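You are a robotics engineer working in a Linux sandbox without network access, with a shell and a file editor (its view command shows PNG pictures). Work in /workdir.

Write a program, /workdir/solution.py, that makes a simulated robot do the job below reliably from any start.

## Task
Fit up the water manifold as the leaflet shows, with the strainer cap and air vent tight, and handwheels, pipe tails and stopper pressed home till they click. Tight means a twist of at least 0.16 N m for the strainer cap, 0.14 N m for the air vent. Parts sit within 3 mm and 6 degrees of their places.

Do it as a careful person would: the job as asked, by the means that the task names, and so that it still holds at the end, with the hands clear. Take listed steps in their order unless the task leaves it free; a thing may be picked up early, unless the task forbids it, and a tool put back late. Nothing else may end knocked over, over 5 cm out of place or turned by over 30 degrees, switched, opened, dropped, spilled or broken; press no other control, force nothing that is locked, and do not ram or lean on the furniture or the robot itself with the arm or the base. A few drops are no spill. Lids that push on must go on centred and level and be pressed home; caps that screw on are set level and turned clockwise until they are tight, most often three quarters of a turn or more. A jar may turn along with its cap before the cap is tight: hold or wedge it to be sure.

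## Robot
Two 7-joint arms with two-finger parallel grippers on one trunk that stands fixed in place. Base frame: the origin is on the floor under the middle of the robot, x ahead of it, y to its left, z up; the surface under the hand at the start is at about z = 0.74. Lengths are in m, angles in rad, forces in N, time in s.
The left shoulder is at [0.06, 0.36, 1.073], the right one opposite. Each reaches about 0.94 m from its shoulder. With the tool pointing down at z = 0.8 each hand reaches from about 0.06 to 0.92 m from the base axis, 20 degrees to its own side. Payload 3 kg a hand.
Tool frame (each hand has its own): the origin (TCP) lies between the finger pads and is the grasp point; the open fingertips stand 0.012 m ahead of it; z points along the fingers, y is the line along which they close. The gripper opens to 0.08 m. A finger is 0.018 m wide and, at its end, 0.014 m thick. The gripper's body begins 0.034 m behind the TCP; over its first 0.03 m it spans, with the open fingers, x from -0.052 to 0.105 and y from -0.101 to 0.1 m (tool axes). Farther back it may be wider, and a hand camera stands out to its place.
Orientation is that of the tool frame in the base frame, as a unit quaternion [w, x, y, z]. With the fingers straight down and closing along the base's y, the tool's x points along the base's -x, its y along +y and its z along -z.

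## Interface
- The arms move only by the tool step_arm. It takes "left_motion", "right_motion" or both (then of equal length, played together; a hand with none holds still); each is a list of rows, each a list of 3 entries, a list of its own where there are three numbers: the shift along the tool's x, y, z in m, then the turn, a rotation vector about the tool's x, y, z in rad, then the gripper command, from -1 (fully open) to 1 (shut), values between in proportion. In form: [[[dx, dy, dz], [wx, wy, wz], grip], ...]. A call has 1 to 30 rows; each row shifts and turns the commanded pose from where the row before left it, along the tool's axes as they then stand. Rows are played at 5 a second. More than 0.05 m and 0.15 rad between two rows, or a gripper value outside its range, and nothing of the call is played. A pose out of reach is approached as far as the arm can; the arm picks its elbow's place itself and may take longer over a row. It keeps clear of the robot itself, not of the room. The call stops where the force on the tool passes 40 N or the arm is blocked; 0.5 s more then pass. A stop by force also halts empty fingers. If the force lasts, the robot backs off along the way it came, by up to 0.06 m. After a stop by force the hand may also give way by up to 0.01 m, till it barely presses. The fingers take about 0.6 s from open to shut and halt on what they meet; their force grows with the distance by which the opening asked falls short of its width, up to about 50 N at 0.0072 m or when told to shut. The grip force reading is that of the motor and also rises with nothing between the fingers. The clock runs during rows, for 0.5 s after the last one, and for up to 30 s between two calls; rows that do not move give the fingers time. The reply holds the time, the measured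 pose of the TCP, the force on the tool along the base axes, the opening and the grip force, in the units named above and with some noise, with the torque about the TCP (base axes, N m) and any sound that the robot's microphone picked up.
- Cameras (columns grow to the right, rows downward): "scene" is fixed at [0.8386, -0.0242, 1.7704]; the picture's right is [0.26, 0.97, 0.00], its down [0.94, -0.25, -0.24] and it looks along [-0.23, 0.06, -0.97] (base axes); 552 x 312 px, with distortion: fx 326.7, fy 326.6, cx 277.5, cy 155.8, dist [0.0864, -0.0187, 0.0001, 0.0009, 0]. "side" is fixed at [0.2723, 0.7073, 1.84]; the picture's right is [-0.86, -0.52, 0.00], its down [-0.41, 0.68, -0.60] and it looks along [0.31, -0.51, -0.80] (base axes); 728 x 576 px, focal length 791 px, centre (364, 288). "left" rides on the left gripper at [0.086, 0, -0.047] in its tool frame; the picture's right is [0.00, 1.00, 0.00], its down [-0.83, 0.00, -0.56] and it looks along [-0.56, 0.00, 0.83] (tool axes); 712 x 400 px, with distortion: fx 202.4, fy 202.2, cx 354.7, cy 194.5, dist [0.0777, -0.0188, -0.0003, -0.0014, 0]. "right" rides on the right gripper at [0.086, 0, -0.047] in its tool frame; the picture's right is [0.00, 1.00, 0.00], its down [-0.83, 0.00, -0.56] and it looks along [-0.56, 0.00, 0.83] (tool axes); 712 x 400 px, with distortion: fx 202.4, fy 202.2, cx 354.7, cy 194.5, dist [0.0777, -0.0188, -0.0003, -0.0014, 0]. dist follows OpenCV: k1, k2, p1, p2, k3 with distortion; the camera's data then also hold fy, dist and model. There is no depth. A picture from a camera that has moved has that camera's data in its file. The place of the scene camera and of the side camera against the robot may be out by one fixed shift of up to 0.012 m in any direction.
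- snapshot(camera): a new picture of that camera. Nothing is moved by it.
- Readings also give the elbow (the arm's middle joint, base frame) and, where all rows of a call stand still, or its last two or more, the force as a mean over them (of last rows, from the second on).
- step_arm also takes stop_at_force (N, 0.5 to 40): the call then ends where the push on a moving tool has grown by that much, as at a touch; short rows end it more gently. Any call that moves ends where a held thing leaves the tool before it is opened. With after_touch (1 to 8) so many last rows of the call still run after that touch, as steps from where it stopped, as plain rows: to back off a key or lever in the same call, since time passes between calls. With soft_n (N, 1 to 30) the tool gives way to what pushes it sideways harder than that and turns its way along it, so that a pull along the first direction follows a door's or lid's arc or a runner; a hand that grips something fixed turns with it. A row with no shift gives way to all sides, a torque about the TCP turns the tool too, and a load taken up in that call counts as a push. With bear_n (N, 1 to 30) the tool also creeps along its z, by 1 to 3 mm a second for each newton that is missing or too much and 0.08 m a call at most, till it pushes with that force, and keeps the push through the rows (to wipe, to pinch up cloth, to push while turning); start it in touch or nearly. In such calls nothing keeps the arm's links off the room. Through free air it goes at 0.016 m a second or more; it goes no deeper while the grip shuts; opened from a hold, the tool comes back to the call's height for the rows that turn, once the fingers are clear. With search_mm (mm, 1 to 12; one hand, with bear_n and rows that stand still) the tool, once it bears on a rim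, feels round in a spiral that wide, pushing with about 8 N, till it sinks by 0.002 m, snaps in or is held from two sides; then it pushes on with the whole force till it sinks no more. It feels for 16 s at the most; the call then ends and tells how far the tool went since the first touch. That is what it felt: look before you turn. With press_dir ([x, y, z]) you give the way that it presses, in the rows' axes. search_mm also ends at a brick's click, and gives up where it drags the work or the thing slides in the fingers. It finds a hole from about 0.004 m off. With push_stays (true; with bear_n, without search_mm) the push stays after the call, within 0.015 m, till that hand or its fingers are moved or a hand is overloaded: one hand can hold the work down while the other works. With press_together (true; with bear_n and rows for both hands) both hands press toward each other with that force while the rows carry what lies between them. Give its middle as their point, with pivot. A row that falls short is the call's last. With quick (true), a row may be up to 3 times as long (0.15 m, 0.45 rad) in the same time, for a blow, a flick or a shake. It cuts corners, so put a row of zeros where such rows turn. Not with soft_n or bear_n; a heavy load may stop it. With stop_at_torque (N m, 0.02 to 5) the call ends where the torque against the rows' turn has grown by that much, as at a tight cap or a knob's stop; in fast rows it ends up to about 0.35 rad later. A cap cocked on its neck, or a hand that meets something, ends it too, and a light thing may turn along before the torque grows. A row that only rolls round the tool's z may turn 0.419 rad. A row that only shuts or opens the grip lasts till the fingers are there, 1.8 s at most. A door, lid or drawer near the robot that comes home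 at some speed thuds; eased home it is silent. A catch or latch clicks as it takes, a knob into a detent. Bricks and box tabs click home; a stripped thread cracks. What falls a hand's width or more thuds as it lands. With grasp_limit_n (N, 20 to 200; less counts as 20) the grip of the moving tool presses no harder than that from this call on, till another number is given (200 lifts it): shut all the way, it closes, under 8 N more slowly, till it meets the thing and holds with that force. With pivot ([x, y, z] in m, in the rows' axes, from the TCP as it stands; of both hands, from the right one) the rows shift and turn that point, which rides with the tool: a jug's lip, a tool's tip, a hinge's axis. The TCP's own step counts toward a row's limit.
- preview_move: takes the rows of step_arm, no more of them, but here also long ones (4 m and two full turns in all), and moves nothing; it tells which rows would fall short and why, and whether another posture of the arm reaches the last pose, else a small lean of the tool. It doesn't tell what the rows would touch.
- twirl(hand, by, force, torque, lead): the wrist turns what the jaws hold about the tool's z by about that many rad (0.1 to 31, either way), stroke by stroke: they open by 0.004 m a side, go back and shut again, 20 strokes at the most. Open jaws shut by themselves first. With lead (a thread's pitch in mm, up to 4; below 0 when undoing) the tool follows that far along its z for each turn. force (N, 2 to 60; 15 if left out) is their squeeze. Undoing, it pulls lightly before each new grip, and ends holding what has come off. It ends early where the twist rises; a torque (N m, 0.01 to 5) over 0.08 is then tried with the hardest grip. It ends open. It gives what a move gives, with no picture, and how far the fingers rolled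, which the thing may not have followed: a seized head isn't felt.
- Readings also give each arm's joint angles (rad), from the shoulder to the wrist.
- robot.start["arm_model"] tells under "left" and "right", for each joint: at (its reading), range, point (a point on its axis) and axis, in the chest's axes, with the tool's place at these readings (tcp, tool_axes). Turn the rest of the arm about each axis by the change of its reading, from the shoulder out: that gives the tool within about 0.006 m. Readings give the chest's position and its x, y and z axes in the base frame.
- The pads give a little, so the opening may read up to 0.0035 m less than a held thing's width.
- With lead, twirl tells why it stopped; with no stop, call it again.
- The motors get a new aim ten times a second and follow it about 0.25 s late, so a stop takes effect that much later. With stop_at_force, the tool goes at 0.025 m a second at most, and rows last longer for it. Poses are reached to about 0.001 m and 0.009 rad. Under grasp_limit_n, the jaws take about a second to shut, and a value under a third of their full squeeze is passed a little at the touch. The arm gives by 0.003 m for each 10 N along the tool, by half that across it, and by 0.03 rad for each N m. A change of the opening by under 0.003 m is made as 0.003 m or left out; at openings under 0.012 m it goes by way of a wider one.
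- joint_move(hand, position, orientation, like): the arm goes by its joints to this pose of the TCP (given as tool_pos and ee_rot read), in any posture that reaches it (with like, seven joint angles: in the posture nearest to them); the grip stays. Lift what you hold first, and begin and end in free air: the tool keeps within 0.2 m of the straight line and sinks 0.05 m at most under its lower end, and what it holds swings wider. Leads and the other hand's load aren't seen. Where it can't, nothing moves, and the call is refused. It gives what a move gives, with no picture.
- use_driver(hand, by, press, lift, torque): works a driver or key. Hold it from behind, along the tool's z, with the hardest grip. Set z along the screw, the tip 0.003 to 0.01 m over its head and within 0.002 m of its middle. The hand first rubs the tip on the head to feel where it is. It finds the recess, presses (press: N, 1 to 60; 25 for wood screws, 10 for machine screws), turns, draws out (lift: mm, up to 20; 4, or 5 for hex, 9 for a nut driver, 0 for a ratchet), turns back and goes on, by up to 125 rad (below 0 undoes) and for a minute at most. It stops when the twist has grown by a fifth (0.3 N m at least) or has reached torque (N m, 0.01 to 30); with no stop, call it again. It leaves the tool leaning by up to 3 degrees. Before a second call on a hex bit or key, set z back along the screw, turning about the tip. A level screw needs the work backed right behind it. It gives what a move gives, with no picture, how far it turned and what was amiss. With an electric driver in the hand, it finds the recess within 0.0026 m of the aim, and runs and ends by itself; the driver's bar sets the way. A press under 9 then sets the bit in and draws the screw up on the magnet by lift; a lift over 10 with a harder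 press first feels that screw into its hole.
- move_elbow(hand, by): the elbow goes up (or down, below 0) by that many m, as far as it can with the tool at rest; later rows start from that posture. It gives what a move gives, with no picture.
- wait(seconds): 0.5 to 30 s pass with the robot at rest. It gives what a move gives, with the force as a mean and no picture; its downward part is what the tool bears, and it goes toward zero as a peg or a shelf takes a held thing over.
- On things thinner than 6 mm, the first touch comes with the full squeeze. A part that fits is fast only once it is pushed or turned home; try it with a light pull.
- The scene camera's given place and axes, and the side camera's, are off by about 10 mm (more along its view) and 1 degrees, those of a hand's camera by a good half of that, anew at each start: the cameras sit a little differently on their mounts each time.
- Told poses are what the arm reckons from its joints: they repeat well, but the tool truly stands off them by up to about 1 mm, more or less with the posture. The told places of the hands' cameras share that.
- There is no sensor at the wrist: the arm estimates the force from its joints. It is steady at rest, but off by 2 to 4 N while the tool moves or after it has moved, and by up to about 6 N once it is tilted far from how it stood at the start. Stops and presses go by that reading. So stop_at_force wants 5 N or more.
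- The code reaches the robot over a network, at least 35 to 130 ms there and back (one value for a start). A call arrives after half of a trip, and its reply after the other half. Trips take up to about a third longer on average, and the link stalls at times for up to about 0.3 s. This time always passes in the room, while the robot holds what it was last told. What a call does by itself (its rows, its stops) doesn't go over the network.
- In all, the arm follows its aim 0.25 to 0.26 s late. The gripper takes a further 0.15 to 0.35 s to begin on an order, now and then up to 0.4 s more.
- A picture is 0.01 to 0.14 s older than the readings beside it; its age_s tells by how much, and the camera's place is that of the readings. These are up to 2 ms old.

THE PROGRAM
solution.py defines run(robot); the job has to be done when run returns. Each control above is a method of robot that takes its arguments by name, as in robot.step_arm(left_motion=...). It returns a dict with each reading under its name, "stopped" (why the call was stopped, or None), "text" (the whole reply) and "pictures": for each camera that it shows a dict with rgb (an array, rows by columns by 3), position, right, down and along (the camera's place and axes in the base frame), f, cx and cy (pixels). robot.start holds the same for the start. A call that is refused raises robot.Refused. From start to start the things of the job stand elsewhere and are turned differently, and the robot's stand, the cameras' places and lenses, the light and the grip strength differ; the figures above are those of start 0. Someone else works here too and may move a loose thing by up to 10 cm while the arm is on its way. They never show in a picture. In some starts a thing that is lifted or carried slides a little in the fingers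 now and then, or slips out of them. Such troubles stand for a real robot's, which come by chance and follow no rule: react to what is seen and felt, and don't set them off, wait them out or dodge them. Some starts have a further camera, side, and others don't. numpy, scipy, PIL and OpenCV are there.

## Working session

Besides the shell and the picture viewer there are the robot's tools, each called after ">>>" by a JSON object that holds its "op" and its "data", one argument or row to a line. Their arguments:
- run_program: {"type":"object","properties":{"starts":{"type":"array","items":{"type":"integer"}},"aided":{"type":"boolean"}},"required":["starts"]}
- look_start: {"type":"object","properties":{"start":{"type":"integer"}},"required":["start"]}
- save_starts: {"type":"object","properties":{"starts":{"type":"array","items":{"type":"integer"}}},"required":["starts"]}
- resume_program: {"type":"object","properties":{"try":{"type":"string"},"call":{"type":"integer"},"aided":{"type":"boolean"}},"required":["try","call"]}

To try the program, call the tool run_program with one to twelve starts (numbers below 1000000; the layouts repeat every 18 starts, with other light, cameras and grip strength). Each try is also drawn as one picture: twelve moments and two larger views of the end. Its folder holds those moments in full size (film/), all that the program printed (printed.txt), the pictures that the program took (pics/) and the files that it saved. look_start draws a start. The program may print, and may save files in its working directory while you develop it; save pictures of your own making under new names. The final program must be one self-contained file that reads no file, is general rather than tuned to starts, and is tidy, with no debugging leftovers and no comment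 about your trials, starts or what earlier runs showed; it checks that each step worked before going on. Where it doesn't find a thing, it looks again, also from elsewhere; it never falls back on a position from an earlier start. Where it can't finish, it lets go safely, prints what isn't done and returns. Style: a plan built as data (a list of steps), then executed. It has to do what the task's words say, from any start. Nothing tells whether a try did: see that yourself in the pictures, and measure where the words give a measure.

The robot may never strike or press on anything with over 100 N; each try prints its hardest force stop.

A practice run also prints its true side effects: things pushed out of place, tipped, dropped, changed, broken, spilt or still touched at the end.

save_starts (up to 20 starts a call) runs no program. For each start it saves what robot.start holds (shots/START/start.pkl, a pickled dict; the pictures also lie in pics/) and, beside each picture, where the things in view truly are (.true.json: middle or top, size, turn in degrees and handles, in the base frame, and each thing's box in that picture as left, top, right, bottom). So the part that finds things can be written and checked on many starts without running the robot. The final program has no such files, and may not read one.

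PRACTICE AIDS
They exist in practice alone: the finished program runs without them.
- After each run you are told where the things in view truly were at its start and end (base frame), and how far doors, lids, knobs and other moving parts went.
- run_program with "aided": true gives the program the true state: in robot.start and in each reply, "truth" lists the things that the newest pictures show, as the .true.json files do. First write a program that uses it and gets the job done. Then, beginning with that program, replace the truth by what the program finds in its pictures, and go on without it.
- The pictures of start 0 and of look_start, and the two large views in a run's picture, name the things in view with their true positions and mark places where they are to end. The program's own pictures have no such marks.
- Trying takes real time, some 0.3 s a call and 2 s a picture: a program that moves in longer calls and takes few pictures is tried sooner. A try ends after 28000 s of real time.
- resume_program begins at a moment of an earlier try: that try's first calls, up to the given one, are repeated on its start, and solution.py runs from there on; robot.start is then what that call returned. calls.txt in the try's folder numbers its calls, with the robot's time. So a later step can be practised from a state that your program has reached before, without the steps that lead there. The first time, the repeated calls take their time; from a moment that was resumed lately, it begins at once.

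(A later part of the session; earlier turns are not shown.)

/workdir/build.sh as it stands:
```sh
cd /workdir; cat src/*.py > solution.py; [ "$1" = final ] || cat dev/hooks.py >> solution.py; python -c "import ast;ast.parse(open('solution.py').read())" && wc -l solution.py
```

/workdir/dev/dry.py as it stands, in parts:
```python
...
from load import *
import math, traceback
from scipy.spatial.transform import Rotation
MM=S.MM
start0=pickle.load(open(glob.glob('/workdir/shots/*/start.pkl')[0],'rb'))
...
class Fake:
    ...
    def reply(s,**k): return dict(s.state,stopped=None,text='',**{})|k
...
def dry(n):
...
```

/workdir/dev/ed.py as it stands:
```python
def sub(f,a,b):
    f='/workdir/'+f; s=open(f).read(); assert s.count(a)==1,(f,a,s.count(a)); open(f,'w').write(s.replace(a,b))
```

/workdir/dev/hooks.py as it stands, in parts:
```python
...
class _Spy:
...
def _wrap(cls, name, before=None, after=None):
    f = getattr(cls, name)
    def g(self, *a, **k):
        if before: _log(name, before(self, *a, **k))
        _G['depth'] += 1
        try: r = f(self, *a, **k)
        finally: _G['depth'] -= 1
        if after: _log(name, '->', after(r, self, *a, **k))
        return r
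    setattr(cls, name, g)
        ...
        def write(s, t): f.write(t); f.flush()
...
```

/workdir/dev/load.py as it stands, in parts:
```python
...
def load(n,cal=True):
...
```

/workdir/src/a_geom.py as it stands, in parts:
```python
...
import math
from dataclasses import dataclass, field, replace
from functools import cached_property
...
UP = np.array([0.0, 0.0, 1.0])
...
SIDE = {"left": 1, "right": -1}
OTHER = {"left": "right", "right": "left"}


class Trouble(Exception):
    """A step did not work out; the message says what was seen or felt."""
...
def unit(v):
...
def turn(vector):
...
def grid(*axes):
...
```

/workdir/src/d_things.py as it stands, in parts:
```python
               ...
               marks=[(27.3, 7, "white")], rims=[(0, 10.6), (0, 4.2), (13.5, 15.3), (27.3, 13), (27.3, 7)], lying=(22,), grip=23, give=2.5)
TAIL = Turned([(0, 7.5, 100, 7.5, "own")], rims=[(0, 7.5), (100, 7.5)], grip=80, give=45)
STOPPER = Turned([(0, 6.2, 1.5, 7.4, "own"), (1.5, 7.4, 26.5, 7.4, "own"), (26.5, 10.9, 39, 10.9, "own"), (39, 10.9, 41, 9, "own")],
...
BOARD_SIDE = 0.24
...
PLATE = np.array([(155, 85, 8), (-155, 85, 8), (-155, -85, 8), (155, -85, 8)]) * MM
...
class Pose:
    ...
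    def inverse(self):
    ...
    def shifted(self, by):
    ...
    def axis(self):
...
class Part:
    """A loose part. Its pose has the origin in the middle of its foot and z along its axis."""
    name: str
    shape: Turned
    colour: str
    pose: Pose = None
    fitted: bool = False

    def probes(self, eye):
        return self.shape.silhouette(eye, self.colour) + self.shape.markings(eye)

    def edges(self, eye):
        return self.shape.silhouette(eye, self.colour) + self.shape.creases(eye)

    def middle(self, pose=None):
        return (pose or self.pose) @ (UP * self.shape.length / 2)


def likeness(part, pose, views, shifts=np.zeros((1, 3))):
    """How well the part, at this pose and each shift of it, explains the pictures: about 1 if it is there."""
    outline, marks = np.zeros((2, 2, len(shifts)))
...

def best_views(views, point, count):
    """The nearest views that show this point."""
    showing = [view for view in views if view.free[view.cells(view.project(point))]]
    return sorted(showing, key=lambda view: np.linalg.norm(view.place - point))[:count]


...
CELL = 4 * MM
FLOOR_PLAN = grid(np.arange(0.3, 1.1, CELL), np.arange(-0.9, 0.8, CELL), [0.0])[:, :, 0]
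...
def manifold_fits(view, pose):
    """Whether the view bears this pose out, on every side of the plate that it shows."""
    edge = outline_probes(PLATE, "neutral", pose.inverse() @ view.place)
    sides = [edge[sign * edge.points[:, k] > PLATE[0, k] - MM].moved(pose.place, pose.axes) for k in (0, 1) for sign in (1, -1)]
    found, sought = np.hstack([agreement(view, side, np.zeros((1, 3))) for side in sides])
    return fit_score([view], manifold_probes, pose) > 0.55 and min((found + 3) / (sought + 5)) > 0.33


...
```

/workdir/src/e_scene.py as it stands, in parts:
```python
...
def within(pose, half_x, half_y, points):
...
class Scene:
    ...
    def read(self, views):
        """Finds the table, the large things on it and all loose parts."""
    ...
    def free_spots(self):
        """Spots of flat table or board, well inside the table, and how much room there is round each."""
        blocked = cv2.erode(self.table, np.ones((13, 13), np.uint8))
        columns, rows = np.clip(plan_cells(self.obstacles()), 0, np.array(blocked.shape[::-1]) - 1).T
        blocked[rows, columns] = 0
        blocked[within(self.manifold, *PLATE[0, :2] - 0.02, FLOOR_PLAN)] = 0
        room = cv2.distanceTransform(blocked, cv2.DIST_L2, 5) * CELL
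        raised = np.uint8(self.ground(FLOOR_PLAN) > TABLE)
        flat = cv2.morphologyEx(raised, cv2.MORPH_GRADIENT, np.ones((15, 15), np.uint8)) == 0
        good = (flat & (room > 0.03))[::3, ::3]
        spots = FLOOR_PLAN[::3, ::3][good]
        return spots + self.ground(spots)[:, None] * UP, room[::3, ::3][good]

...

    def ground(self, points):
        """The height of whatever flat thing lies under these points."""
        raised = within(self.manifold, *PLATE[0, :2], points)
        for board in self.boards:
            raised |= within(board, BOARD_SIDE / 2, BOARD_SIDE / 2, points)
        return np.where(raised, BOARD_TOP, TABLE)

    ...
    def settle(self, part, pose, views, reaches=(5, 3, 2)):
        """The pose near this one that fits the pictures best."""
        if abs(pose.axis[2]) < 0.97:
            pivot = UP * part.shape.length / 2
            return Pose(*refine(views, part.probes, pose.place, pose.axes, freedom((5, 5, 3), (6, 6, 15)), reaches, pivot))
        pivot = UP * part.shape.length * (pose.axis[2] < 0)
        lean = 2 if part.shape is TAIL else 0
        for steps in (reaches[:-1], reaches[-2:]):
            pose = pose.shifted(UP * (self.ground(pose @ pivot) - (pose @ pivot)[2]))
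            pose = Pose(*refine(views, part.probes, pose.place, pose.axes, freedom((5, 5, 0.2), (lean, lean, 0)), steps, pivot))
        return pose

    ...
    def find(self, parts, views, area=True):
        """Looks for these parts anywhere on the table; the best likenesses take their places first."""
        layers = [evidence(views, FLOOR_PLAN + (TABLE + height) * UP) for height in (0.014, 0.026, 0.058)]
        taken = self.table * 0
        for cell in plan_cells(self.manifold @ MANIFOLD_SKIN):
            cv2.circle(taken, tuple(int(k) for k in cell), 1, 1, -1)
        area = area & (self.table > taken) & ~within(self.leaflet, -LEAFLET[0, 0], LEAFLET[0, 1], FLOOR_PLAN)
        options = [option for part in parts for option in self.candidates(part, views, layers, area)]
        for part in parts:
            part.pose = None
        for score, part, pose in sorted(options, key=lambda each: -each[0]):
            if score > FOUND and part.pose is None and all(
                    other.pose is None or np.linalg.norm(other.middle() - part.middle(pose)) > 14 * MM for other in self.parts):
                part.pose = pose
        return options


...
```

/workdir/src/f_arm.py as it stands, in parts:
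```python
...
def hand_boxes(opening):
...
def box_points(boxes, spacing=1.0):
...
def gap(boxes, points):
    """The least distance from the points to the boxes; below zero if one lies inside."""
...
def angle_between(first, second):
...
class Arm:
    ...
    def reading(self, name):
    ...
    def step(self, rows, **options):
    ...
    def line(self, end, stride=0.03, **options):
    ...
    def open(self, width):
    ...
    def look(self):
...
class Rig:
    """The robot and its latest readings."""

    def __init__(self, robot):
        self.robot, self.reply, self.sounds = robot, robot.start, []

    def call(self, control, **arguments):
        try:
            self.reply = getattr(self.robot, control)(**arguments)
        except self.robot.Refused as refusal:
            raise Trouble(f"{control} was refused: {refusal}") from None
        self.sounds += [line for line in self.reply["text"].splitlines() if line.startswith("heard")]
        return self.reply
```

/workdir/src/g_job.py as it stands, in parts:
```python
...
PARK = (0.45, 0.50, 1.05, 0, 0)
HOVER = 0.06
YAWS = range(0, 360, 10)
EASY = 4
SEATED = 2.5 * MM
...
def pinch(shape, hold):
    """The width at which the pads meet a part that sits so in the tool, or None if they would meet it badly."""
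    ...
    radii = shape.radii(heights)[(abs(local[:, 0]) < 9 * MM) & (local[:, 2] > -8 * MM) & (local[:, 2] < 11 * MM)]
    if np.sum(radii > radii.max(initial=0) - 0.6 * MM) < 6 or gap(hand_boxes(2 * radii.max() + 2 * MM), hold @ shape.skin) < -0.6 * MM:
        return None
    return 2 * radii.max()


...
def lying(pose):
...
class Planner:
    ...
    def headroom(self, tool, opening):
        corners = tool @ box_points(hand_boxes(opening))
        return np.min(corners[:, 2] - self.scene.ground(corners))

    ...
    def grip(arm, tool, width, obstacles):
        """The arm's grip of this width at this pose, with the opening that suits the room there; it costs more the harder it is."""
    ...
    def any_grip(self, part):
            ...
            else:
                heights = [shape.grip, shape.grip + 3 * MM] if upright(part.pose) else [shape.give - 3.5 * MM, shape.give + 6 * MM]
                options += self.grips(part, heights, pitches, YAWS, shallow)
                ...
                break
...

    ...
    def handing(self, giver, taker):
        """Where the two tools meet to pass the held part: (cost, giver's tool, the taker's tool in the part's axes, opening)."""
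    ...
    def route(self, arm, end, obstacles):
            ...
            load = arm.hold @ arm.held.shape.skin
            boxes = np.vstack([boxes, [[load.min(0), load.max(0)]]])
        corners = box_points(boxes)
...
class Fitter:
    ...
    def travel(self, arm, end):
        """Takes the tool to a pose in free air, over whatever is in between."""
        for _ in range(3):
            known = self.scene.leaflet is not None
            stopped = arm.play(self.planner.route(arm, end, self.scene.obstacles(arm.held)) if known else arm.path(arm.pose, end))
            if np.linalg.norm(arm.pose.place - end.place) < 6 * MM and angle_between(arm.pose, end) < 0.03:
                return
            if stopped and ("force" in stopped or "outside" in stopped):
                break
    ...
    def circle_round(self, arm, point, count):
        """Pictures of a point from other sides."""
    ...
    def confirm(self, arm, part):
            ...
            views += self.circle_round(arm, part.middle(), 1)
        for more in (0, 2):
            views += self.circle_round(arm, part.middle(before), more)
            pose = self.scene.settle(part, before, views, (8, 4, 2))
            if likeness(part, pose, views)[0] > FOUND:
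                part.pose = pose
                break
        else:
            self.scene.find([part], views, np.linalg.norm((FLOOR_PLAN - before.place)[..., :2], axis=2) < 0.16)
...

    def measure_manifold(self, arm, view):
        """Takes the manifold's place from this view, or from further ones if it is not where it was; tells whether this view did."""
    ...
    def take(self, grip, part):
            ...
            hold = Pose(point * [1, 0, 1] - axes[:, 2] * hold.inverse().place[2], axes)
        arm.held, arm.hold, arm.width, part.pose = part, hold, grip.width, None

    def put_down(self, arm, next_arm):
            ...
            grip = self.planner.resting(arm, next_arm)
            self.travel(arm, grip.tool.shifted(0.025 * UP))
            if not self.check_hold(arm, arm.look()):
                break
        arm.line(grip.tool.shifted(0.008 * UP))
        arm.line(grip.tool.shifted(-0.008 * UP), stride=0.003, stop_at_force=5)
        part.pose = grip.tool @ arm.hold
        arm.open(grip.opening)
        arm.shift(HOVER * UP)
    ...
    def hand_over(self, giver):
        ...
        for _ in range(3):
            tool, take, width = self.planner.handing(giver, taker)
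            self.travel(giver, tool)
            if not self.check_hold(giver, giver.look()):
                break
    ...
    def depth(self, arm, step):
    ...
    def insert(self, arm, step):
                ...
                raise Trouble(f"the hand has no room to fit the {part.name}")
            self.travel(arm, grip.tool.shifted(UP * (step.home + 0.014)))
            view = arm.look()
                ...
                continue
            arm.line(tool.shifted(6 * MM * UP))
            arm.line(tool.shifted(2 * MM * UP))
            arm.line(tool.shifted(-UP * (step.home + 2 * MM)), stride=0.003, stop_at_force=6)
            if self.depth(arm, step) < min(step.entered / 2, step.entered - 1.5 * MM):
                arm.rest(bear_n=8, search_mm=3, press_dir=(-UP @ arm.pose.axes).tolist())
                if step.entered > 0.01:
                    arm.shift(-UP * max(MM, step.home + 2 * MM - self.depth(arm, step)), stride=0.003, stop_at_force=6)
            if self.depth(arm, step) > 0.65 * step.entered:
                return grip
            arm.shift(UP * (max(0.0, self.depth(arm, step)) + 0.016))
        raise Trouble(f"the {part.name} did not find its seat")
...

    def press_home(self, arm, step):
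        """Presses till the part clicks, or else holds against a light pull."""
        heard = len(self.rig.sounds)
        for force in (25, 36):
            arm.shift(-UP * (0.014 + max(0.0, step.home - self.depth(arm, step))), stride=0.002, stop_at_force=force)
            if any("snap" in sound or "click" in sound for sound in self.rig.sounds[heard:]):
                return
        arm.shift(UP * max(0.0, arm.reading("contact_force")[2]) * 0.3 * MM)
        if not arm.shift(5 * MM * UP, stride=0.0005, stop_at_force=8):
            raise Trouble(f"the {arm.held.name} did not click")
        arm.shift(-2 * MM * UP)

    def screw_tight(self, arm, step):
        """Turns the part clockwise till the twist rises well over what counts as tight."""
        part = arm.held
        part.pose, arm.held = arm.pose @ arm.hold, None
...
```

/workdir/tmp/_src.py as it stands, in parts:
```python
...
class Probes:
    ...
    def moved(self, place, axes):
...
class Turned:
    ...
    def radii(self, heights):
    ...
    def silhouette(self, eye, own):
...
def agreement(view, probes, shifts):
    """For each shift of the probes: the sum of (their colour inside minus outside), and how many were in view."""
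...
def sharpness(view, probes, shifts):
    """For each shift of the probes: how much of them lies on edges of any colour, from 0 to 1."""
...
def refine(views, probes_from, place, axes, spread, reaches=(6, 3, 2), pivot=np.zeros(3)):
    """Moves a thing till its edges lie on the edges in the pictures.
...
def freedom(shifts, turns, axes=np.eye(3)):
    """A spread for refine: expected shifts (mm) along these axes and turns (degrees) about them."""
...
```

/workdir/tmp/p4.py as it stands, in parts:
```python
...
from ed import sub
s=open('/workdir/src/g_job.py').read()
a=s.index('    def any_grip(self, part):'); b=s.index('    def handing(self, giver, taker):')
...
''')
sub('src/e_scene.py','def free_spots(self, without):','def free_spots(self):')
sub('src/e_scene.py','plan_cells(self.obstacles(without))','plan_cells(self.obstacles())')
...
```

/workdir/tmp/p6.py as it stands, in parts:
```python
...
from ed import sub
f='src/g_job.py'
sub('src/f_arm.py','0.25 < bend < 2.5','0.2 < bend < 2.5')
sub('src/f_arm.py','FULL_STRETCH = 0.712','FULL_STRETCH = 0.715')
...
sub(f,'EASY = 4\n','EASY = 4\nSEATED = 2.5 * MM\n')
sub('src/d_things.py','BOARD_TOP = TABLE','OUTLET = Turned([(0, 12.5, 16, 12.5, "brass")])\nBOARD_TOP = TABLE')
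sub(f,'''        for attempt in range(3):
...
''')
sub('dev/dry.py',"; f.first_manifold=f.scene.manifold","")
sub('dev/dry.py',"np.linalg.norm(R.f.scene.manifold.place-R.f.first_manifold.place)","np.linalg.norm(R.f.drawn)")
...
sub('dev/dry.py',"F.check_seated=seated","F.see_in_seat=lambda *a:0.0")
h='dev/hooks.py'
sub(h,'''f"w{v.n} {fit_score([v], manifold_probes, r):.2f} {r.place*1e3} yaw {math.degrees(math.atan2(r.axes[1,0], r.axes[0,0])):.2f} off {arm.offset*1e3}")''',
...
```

```bash
cd /workdir/dev && python - <<'E'
from ed import sub
# --- shapes / parts
sub('src/d_things.py','rims=[(0, 7.5), (100, 7.5)], grip=80, give=45)','rims=[(0, 7.5), (100, 7.5)], grip=80, give=28)')
sub('src/d_things.py','''    """A loose part. Its pose has the origin in the middle of its foot and z along its axis."""''',
'''    """A loose part. Its pose has the origin in the middle of its foot and z along its axis.

    unsure: its ends look alike and it has lain on its side, so it may be the wrong way up.
    """''')
sub('src/d_things.py','''    fitted: bool = False

''','''    fitted: bool = False
    unsure: bool = False

''')
sub('src/d_things.py','''        return (pose or self.pose) @ (UP * self.shape.length / 2)
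''','''        return (pose or self.pose) @ (UP * self.shape.length / 2)

    def upended(self, pose):
        return pose @ Pose(UP * self.shape.length, np.diag([1.0, -1.0, -1.0]))
''')
sub('src/d_things.py','''def best_views(''','''def match(part, pose, views):
    """The likeness together with how sharp the part's edges are, which still tells in deep shade."""
    edges = [sharpness(view, part.edges(pose.inverse() @ view.place).moved(pose.place, pose.axes), np.zeros((1, 3))) for view in views]
    return likeness(part, pose, views)[0] + np.mean(edges)


def slid_hold(part, hold, view):
    """How the part sits in the fingers of the view's own hand, if that clearly differs from this hold; else None."""
    tool, options = Pose(view.tool_place, view.tool_axes), []
    shifts = grid(np.arange(-6, 7) * MM, [0.0], np.arange(-6, 30) * MM).reshape(-1, 3)
    downhill = unit(-UP @ tool.axes * [1, 0, 1])
    unlikely = 14 * np.linalg.norm(shifts - 0.8 * np.maximum(shifts @ downhill, 0)[:, None] * downhill, axis=1)
    for lean in np.radians(np.arange(-20, 21, 2)):
        leaning = Pose(np.zeros(3), turn([0, lean, 0])) @ hold
        pose, moves = tool @ leaning, shifts @ tool.axes.T
        eye = pose.inverse() @ view.place
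        edges, outline = (probes.moved(pose.place, pose.axes) for probes in (part.edges(eye), part.shape.silhouette(eye, part.colour)))
        flanks = abs(edges.normals @ tool.axes[:, 1]) > 0.9
        found, sought = agreement(view, outline[abs(outline.normals @ tool.axes[:, 1]) < 0.9], moves)
        score = 0.35 * sharpness(view, edges[flanks], moves) + 0.65 * sharpness(view, edges[~flanks], moves)
        score += 0.15 * found / (sought + 10) - unlikely - 0.25 * abs(lean)
        score += 0.04 * (abs(lean) < 0.01) * (abs(shifts).max(1) < 1.5 * MM)
        options.append((score.max(), abs(lean), shifts[score.argmax()], leaning))
    _, lean, shift, leaning = max(options, key=lambda option: option[0])
    return leaning.shifted(shift) if lean > 0.01 or abs(shift).max() > 1.5 * MM else None


def best_views(''')
sub('src/d_things.py','pose) > 0.55 and min((found + 3) / (sought + 5)) > 0.33','pose) > 0.44 and min((found + 3) / (sought + 5)) > 0.3')
# --- scene
sub('src/e_scene.py','''        lean = 2 if part.shape is TAIL else 0
''','')
sub('src/e_scene.py','(lean, lean, 0)','(0, 0, 0)')
sub('src/e_scene.py','''    def ground(self, points):
        """The height of whatever flat thing lies under these points."""
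        raised = within(self.manifold, *PLATE[0, :2], points)
        for board in self.boards:
            raised |= within(board, BOARD_SIDE / 2, BOARD_SIDE / 2, points)''','''    def ground(self, points, margin=0.0):
        """The height of whatever flat thing lies under these points, or within the margin beside them."""
        raised = within(self.manifold, *PLATE[0, :2] + margin, points)
        for board in self.boards:
            raised |= within(board, BOARD_SIDE / 2 + margin, BOARD_SIDE / 2 + margin, points)''')
sub('src/e_scene.py','''        flat = cv2.morphologyEx(raised, cv2.MORPH_GRADIENT, np.ones((15, 15), np.uint8)) == 0
        good = (flat & (room > 0.03))[::3, ::3]
''','''        flat = cv2.distanceTransform(1 - cv2.morphologyEx(raised, cv2.MORPH_GRADIENT, np.ones((3, 3), np.uint8)), cv2.DIST_L2, 5) * CELL
        good, room = ((flat > 0.024) & (room > 0.03))[::3, ::3], np.minimum(room, 1.5 * flat)
''')
sub('src/e_scene.py','''        for part in parts:
            part.pose = None
''','''        before = {part: part.pose for part in parts}
        for part in parts:
            part.pose = None
''')
sub('src/e_scene.py','''                part.pose = pose
        return options
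''','''                reversed_ends = part.unsure and before[part] and before[part].axis @ pose.axis < -0.5
                part.pose = part.upended(pose) if reversed_ends else pose
''')
# --- planner
sub('src/g_job.py','''    if np.sum(radii > radii.max(initial=0) - 0.6 * MM) < 6 or gap(hand_boxes(2 * radii.max() + 2 * MM), hold @ shape.skin) < -0.6 * MM:
        return None
    return 2 * radii.max()''','''    if np.sum(radii > radii.max(initial=0) - 0.6 * MM) < 6:
        return None
    return 2 * radii.max() if gap(hand_boxes(2 * radii.max() + 2 * MM), hold @ shape.skin - 1.2 * MM * UP) > -0.6 * MM else None''')
sub('src/g_job.py','''        corners = tool @ box_points(hand_boxes(opening))
        return np.min(corners[:, 2] - self.scene.ground(corners))''','''        corners = tool @ box_points(hand_boxes(opening))
        return np.min(corners[:, 2] - self.scene.ground(corners, 4 * MM))''')
sub('src/g_job.py','else [shape.give - 3.5 * MM, shape.give + 6 * MM]','else shape.give + np.array([-6.5, -3.5, 6]) * MM')
sub('src/g_job.py','[[load.min(0), load.max(0)]]])','[[load.min(0), load.max(0) + SLIDE * UP]]])')
sub('src/g_job.py','''HOVER = 0.06
''','''HOVER = 0.06
SLIDE = 0.016
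''')
# --- fitter
s=open('/workdir/src/g_job.py').read()
a=s.index('        for more in (0, 2):\n            views += self.circle_round(arm, part.middle(before), more)'); b=s.index('    def measure_manifold')
s=s[:a]+'''        shifts = grid(np.arange(-24, 25, 3) * MM, np.arange(-24, 25, 3) * MM, [0.0]).reshape(-1, 3)
        for more in (0, 2):
            views += self.circle_round(arm, part.middle(before), more)
            guesses = before, before.shifted(shifts[likeness(part, before, views, shifts).argmax()])
            pose = max((self.scene.settle(part, guess, views, (6, 3, 2)) for guess in guesses), key=lambda each: match(part, each, views))
            if match(part, pose, views) > 0.75:
                part.pose = pose
                break
        else:
            self.scene.find([part], views, np.linalg.norm((FLOOR_PLAN - before.place)[..., :2], axis=2) < 0.16)
        return part.pose and np.linalg.norm(part.middle() - part.middle(before)) < 6 * MM and part.pose.axis @ before.axis > 0.98

    @staticmethod
    def check_hold(arm, view):
        """Looks how a part that is held by its top now sits in the fingers; tells whether it has slid."""
        if arm.hold.axis[2] > -0.7:
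            return False
        slid = slid_hold(arm.held, arm.hold, view)
        arm.hold = slid or arm.hold
        if arm.held.shape is TAIL:
            tool = Pose(view.tool_place, view.tool_axes)
            pose, spread = tool @ arm.hold, freedom((0.7, 0.5, 1), (0, 4, 0), tool.axes)
            arm.hold = tool.inverse() @ Pose(*refine([view], arm.held.probes, pose.place, pose.axes, spread, pivot=arm.hold.inverse().place))
        return bool(slid)

'''+s[b:]
open('/workdir/src/g_job.py','w').write(s)
sub('src/g_job.py','''        arm.held, arm.hold, arm.width, part.pose = part, hold, grip.width, None
''','''        part.unsure |= part.shape is TAIL and lying(part.pose)
        arm.held, arm.hold, arm.width, part.pose = part, hold, grip.width, None
        self.rig.clicked = False
''')
sub('src/g_job.py','''            self.travel(arm, grip.tool.shifted(0.025 * UP))
            if not self.check_hold(arm, arm.look()):
                break
        arm.line(grip.tool.shifted(0.008 * UP))
        arm.line(grip.tool.shifted(-0.008 * UP), stride=0.003, stop_at_force=5)
        part.pose = grip.tool @ arm.hold
''','''            self.travel(arm, grip.tool.shifted(UP * (SLIDE + 0.014)))
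            before = arm.hold
            if not self.check_hold(arm, arm.look()) and angle_between(before, arm.hold) < 0.03:
                break
        arm.line(grip.tool.shifted(-0.01 * UP), stride=0.003, stop_at_force=5)
        part.pose = grip.tool @ arm.hold
''')
sub('src/g_job.py','''        for _ in range(3):
            tool, take, width = self.planner.handing(giver, taker)
            self.travel(giver, tool)
            if not self.check_hold(giver, giver.look()):
                break
''','''        tool, take, width = self.planner.handing(giver, taker)
        self.travel(giver, tool)
''')
sub('src/g_job.py','''            self.travel(arm, grip.tool.shifted(UP * (step.home + 0.014)))''','''            self.travel(arm, grip.tool.shifted(UP * (step.home + SLIDE + 0.012)))''')
sub('src/g_job.py','''            arm.line(tool.shifted(6 * MM * UP))
            arm.line(tool.shifted(2 * MM * UP))
            arm.line(tool.shifted(-UP * (step.home + 2 * MM)), stride=0.003, stop_at_force=6)
''','''            for height in (7 * MM, 2 * MM, -step.home - 7 * MM):
                if arm.line(tool.shifted(height * UP), stride=0.003, stop_at_force=6):
                    break
''')
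sub('src/g_job.py','''                    arm.shift(-UP * max(MM, step.home + 2 * MM - self.depth(arm, step)), stride=0.003, stop_at_force=6)
            if self.depth(arm, step) > 0.65 * step.entered:
                return grip
            arm.shift(UP * (max(0.0, self.depth(arm, step)) + 0.016))''','''                    arm.shift(-UP * max(MM, step.home + 7 * MM - self.depth(arm, step)), stride=0.003, stop_at_force=6)
            if 0.65 * step.entered < self.depth(arm, step) < step.home + 4 * MM:
                return grip
            arm.shift(UP * (max(0.0, self.depth(arm, step)) + 0.016))''')
s=open('/workdir/src/g_job.py').read()
a=s.index('    def press_home'); b=s.index('    def screw_tight')
s=s[:a]+'''    def press_home(self, arm, step):
        """Presses harder and harder till the part clicks; if it never does, a light pull tells whether it is fast already."""
        for force, stride in (25, 0.002), (38, 0.002), (40, 0.005):
            if not self.rig.clicked:
                arm.shift(-UP * (0.028 + max(0.0, step.home - self.depth(arm, step))), stride=stride, stop_at_force=force)
                arm.shift(UP * max(0.0, arm.reading("contact_force")[2] - 5) * 0.3 * MM)
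        if self.rig.clicked:
            return
        if not arm.shift(8 * MM * UP, stride=0.0005, stop_at_force=8):
            if arm.held.unsure:
                arm.hold = arm.held.upended(arm.hold)
            raise Trouble(f"the {arm.held.name} did not click")
        arm.shift(-2 * MM * UP)

'''+s[b:]
open('/workdir/src/g_job.py','w').write(s)
sub('src/f_arm.py','''    """The robot and its latest readings."""''','''    """The robot, its latest readings, and whether something has clicked home and not popped out since."""''')
sub('src/f_arm.py','self.robot, self.reply, self.sounds = robot, robot.start, []','self.robot, self.reply, self.clicked = robot, robot.start, False')
sub('src/f_arm.py','''        self.sounds += [line for line in self.reply["text"].splitlines() if line.startswith("heard")]
''','''        heard = " ".join(line for line in self.reply["text"].splitlines() if line.startswith("heard"))
        for sound in re.findall("snap|click|pop", heard):
            self.clicked = sound != "pop"
''')
sub('src/a_geom.py','import math\n','import math\nimport re\n')
sub('src/a_geom.py','dataclass, field, replace','dataclass, replace')
sub('src/a_geom.py','OTHER = {"left": "right", "right": "left"}\n','')
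E
grep -h -o "heard[^']*" ../runs/01[0-8]*/log.txt | sort | uniq -c; grep -n "OTHER\|field(" ../src/*.py; sed -n 1,60p dry.py
```

```text
      1 heard: pop
     61 heard: snap
      3 heard: thud
"""Dry run: a perfect robot, no vision. Prints the plan's course and any clash."""
from load import *
import math, traceback
from scipy.spatial.transform import Rotation
MM=S.MM
start0=pickle.load(open(glob.glob('/workdir/shots/*/start.pkl')[0],'rb'))
V=os.environ.get('V')
class Fake:
    class Refused(Exception): pass
    def __init__(s,n):
        s.start=dict(start0); s.state=dict(s.start); s.notes=[]; s.rows=0; s.looks=0; s.f=None; s.clash={}
    def put(s,h,p):
        x,y,z,w=Rotation.from_matrix(p.axes).as_quat(); s.state[h+'_tool_pos']=p.place; s.state[h+'_ee_rot']=[w,x,y,z]
    def reply(s,**k): return dict(s.state,stopped=None,text='',**{})|k
    def check(s,arm,p):
        sc=s.f.scene; boxes=S.hand_boxes(arm.opening); cur=s.cur
        obst=sc.obstacles(arm.held)
        g=S.gap(boxes,p.inverse()@obst)
        if g<-1.0*MM: s.clash[cur,'hand']=min(s.clash.get((cur,'hand'),0),round(g*1e3,1))
        o=s.f.other(arm); g=S.gap(boxes,p.inverse()@(o.pose@S.box_points(S.hand_boxes(o.opening),0.006)))
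        if g<1*MM: s.clash[cur,'arms']=min(s.clash.get((cur,'arms'),1),round(g*1e3,1))
        if arm.strain(p)==math.inf: s.clash[cur,'reach']=s.clash.get((cur,'reach'),0)+1
        if s.f.planner.headroom(p,arm.opening)<-9*MM: s.clash[cur,'ground']=1
    def step_arm(s,left_motion=None,right_motion=None,**k):
        h='left' if left_motion else 'right'; arm=s.f.arms[h=='right']; p=arm.pose; text=''; stopped=None
        for sh,sp,g in left_motion or right_motion:
            assert np.linalg.norm(sh)<=0.05 and (np.linalg.norm(sp)<=0.15 or np.linalg.norm(sp[:2])<1e-6 and abs(sp[2])<=0.419),(sh,sp)
            q=p@S.Pose(np.array(sh),S.turn(sp)); s.rows+=1
            if 'stop_at_force' in k and arm.held and np.linalg.norm(sh)>0:
                part=q@arm.hold; seat=s.f.planner.seat(s.step)
                if np.linalg.norm((part.place-seat.place)[:2])<3*MM:
                    if part.place[2]<seat.place[2]-MM: stopped='force'; text='heard a snap'; break
                elif (part@arm.held.shape.skin)[:,2].min()<s.f.scene.ground(part.place)-MM: stopped='force'; break
            p=q
            s.state[h+'_opening']=(arm.held and arm.width) or (1-g)*0.04
            s.state[h+'_joint angles']=[0]*6+[arm.roll(p,near=s.state[h+'_joint angles'][6])]
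            if np.linalg.norm(sh)+np.linalg.norm(sp)>0: s.check(arm,p)
            if 'stop_at_torque' in k: stopped='torque'; break
        s.put(h,p); return s.reply(text=text,stopped=stopped)
    def move_elbow(s,**k): return s.reply()
    def twirl(s,**k): return s.reply(stopped='torque')
def dry(n):
    R=Fake(n); F=S.Fitter; known=pickle.load(open(folder(n)+'/scene.pkl','rb'))
    def start(f):
        R.f=f; R.cur='start'
        for p,q in zip(f.scene.parts,known.parts): p.pose=q.pose
        known.clutter=np.vstack([known.clutter]+[known.clutter[known.clutter[:,2]>0.745+d]-d*S.UP for d in np.arange(0.012,0.15,0.012)])
        f.scene.__dict__.update({k:v for k,v in known.__dict__.items() if k!='parts'})
        for arm in f.arms: R.put(arm.hand,f.station(arm,*S.PARK)); R.state[arm.hand+'_joint angles']=[0]*6+[arm.roll(f.station(arm,*S.PARK))]
        f.rig.reply=R.reply()
    def look(arm): R.looks+=1
    def shut(arm,w,*a,**k): arm.grip=1.0; R.state[arm.hand+'_opening']=w; arm.rig.reply=R.reply(); return True
    def confirm(f,arm,part):
        R.looks+=1
        if S.lying(part.pose): f.circle_round(arm,part.middle(),1)
        return True
    F.start=start; S.Arm.look=look; S.Arm.shut=shut; F.confirm=confirm; F.check_hold=lambda *a:False; F.measure_manifold=lambda f,*a:True
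    F.see_in_seat=lambda *a:0.0; F.survey=lambda f,*a:R.notes.append('SURVEY')
    if not hasattr(F,'_o'): F._o={k:getattr(F,k) for k in ('fit','take','put_down','hand_over','insert','draw_near')}
    def wrap(name,note):
```

```bash
cd /workdir/dev && python - <<'E'
from ed import sub
sub('src/g_job.py','''            if not self.rig.clicked:
                arm.shift(-UP * (0.028 + max(0.0, step.home - self.depth(arm, step))), stride=stride, stop_at_force=force)
                arm.shift(UP * max(0.0, arm.reading("contact_force")[2] - 5) * 0.3 * MM)
        if self.rig.clicked:
            return
''','''            aim = arm.pose.shifted(-UP * (0.028 + max(0.0, step.home - self.depth(arm, step))))
            if not arm.line(aim, stride, stop_at_force=force):
                arm.shift(arm.pose.place - aim.place)
            if self.rig.clicked:
                return
''')
sub('dev/dry.py',"F.check_hold=lambda *a:False","F.check_hold=staticmethod(lambda *a:False)")
sub('dev/hooks.py',"""    f = getattr(cls, name)
""","""    f = getattr(cls, name)
    if isinstance(cls.__dict__[name], staticmethod): f = (lambda h: lambda self, *a, **k: h(*a, **k))(f)
""")
E
export OMP_NUM_THREADS=1; (timeout 570 python dry.py 18 29 32 35 25 > ../tmp/d1.txt 2>&1 & timeout 570 python dry.py 34 21 22 27 19 > ../tmp/d2.txt 2>&1; wait); cat ../tmp/d1.txt ../tmp/d2.txt | cut -c1-420
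```

```text
The manifold is fitted up.
0 |s:L30(4)|sc:LpR|av:L2hpL|bh:L20|gh:L10|yh:L|bh:L|bpt:R10|gpt:R19|s:R9hpL10|ypt:R20 rows 1385 looks 30 71s moved 0 
The manifold is fitted up.
11 |s:L|sc:L|av:L40(6)pL1hpR|bh:R10|gh:L10|yh:L20|bh:L20|bpt:R1|gpt:R|s:R1hpR|ypt:R rows 1256 looks 31 69s moved 0 
The manifold is fitted up.
14 |s:L|sc:L|av:LpLhpR|bh:L20|gh:L|bh:L10|yh:L30(4)pLhpR|bpt:R2|gpt:R|s:R12hpR|ypt:R1 rows 1498 looks 35 99s moved 0 
The manifold is fitted up.
17 |s:L20|sc:LpR|av:LpLhpL|gh:L|yh:L20|bh:L|bh:L40(7)pR|bpt:R|gpt:R|s:RpR8hpL|ypt:R rows 1711 looks 40 140s moved 33 {(('strainer cap', 'draw_near'), 'hand'): -6.2, (('air vent', 'draw_near'), 'reach'): 1.0, (('blue handwheel', 'put_down'), 'reach'): 29.0}
The manifold is fitted up.
7 |s:L|sc:L|av:L8hpR|bh:R|gh:L|yh:L10|bh:L20|bpt:R|gpt:R|ypt:R1|s:RpR8hpR rows 1362 looks 33 103s moved 20 {(('air vent', 'draw_near'), 'hand'): -2.4}
The manifold is fitted up.
16 |s:L10|sc:LpR|av:L1hpL|bh:R|gh:L|yh:L20pLhpR|bh:L|bpt:R1|gpt:R11|s:RhpL|ypt:R20 rows 1689 looks 34 95s moved 0 
The manifold is fitted up.
3 |s:L|sc:L|av:LhpR|bh:L|gh:L|yh:L20|bh:L10|bpt:R|gpt:R|ypt:R|s:RpRhpR rows 1306 looks 31 88s moved 0 
The manifold is fitted up.
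4 |s:R|sc:R|av:L1hpL|bh:R|gh:L10|yh:L|bh:L|bpt:R6|gpt:R1|ypt:R|s:R(4)pR8hpL rows 1368 looks 31 100s moved 0 
The manifold is fitted up.
9 |s:L|sc:L|av:LhpR|bh:L|gh:L|yh:L|bh:L10|bpt:R|gpt:R1|ypt:R|s:R(4)pR1hpL rows 1218 looks 31 108s moved 0 
The manifold is fitted up.
1 |s:L|sc:L|av:LhpR|bh:LhpR|gh:L|yh:L10|bh:R10|bpt:R|gpt:R|s:RpR8hpR|ypt:R1 rows 1482 looks 33 101s moved 0 
```

```bash
cd /workdir && bash build.sh
```

```text
1856 solution.py
```

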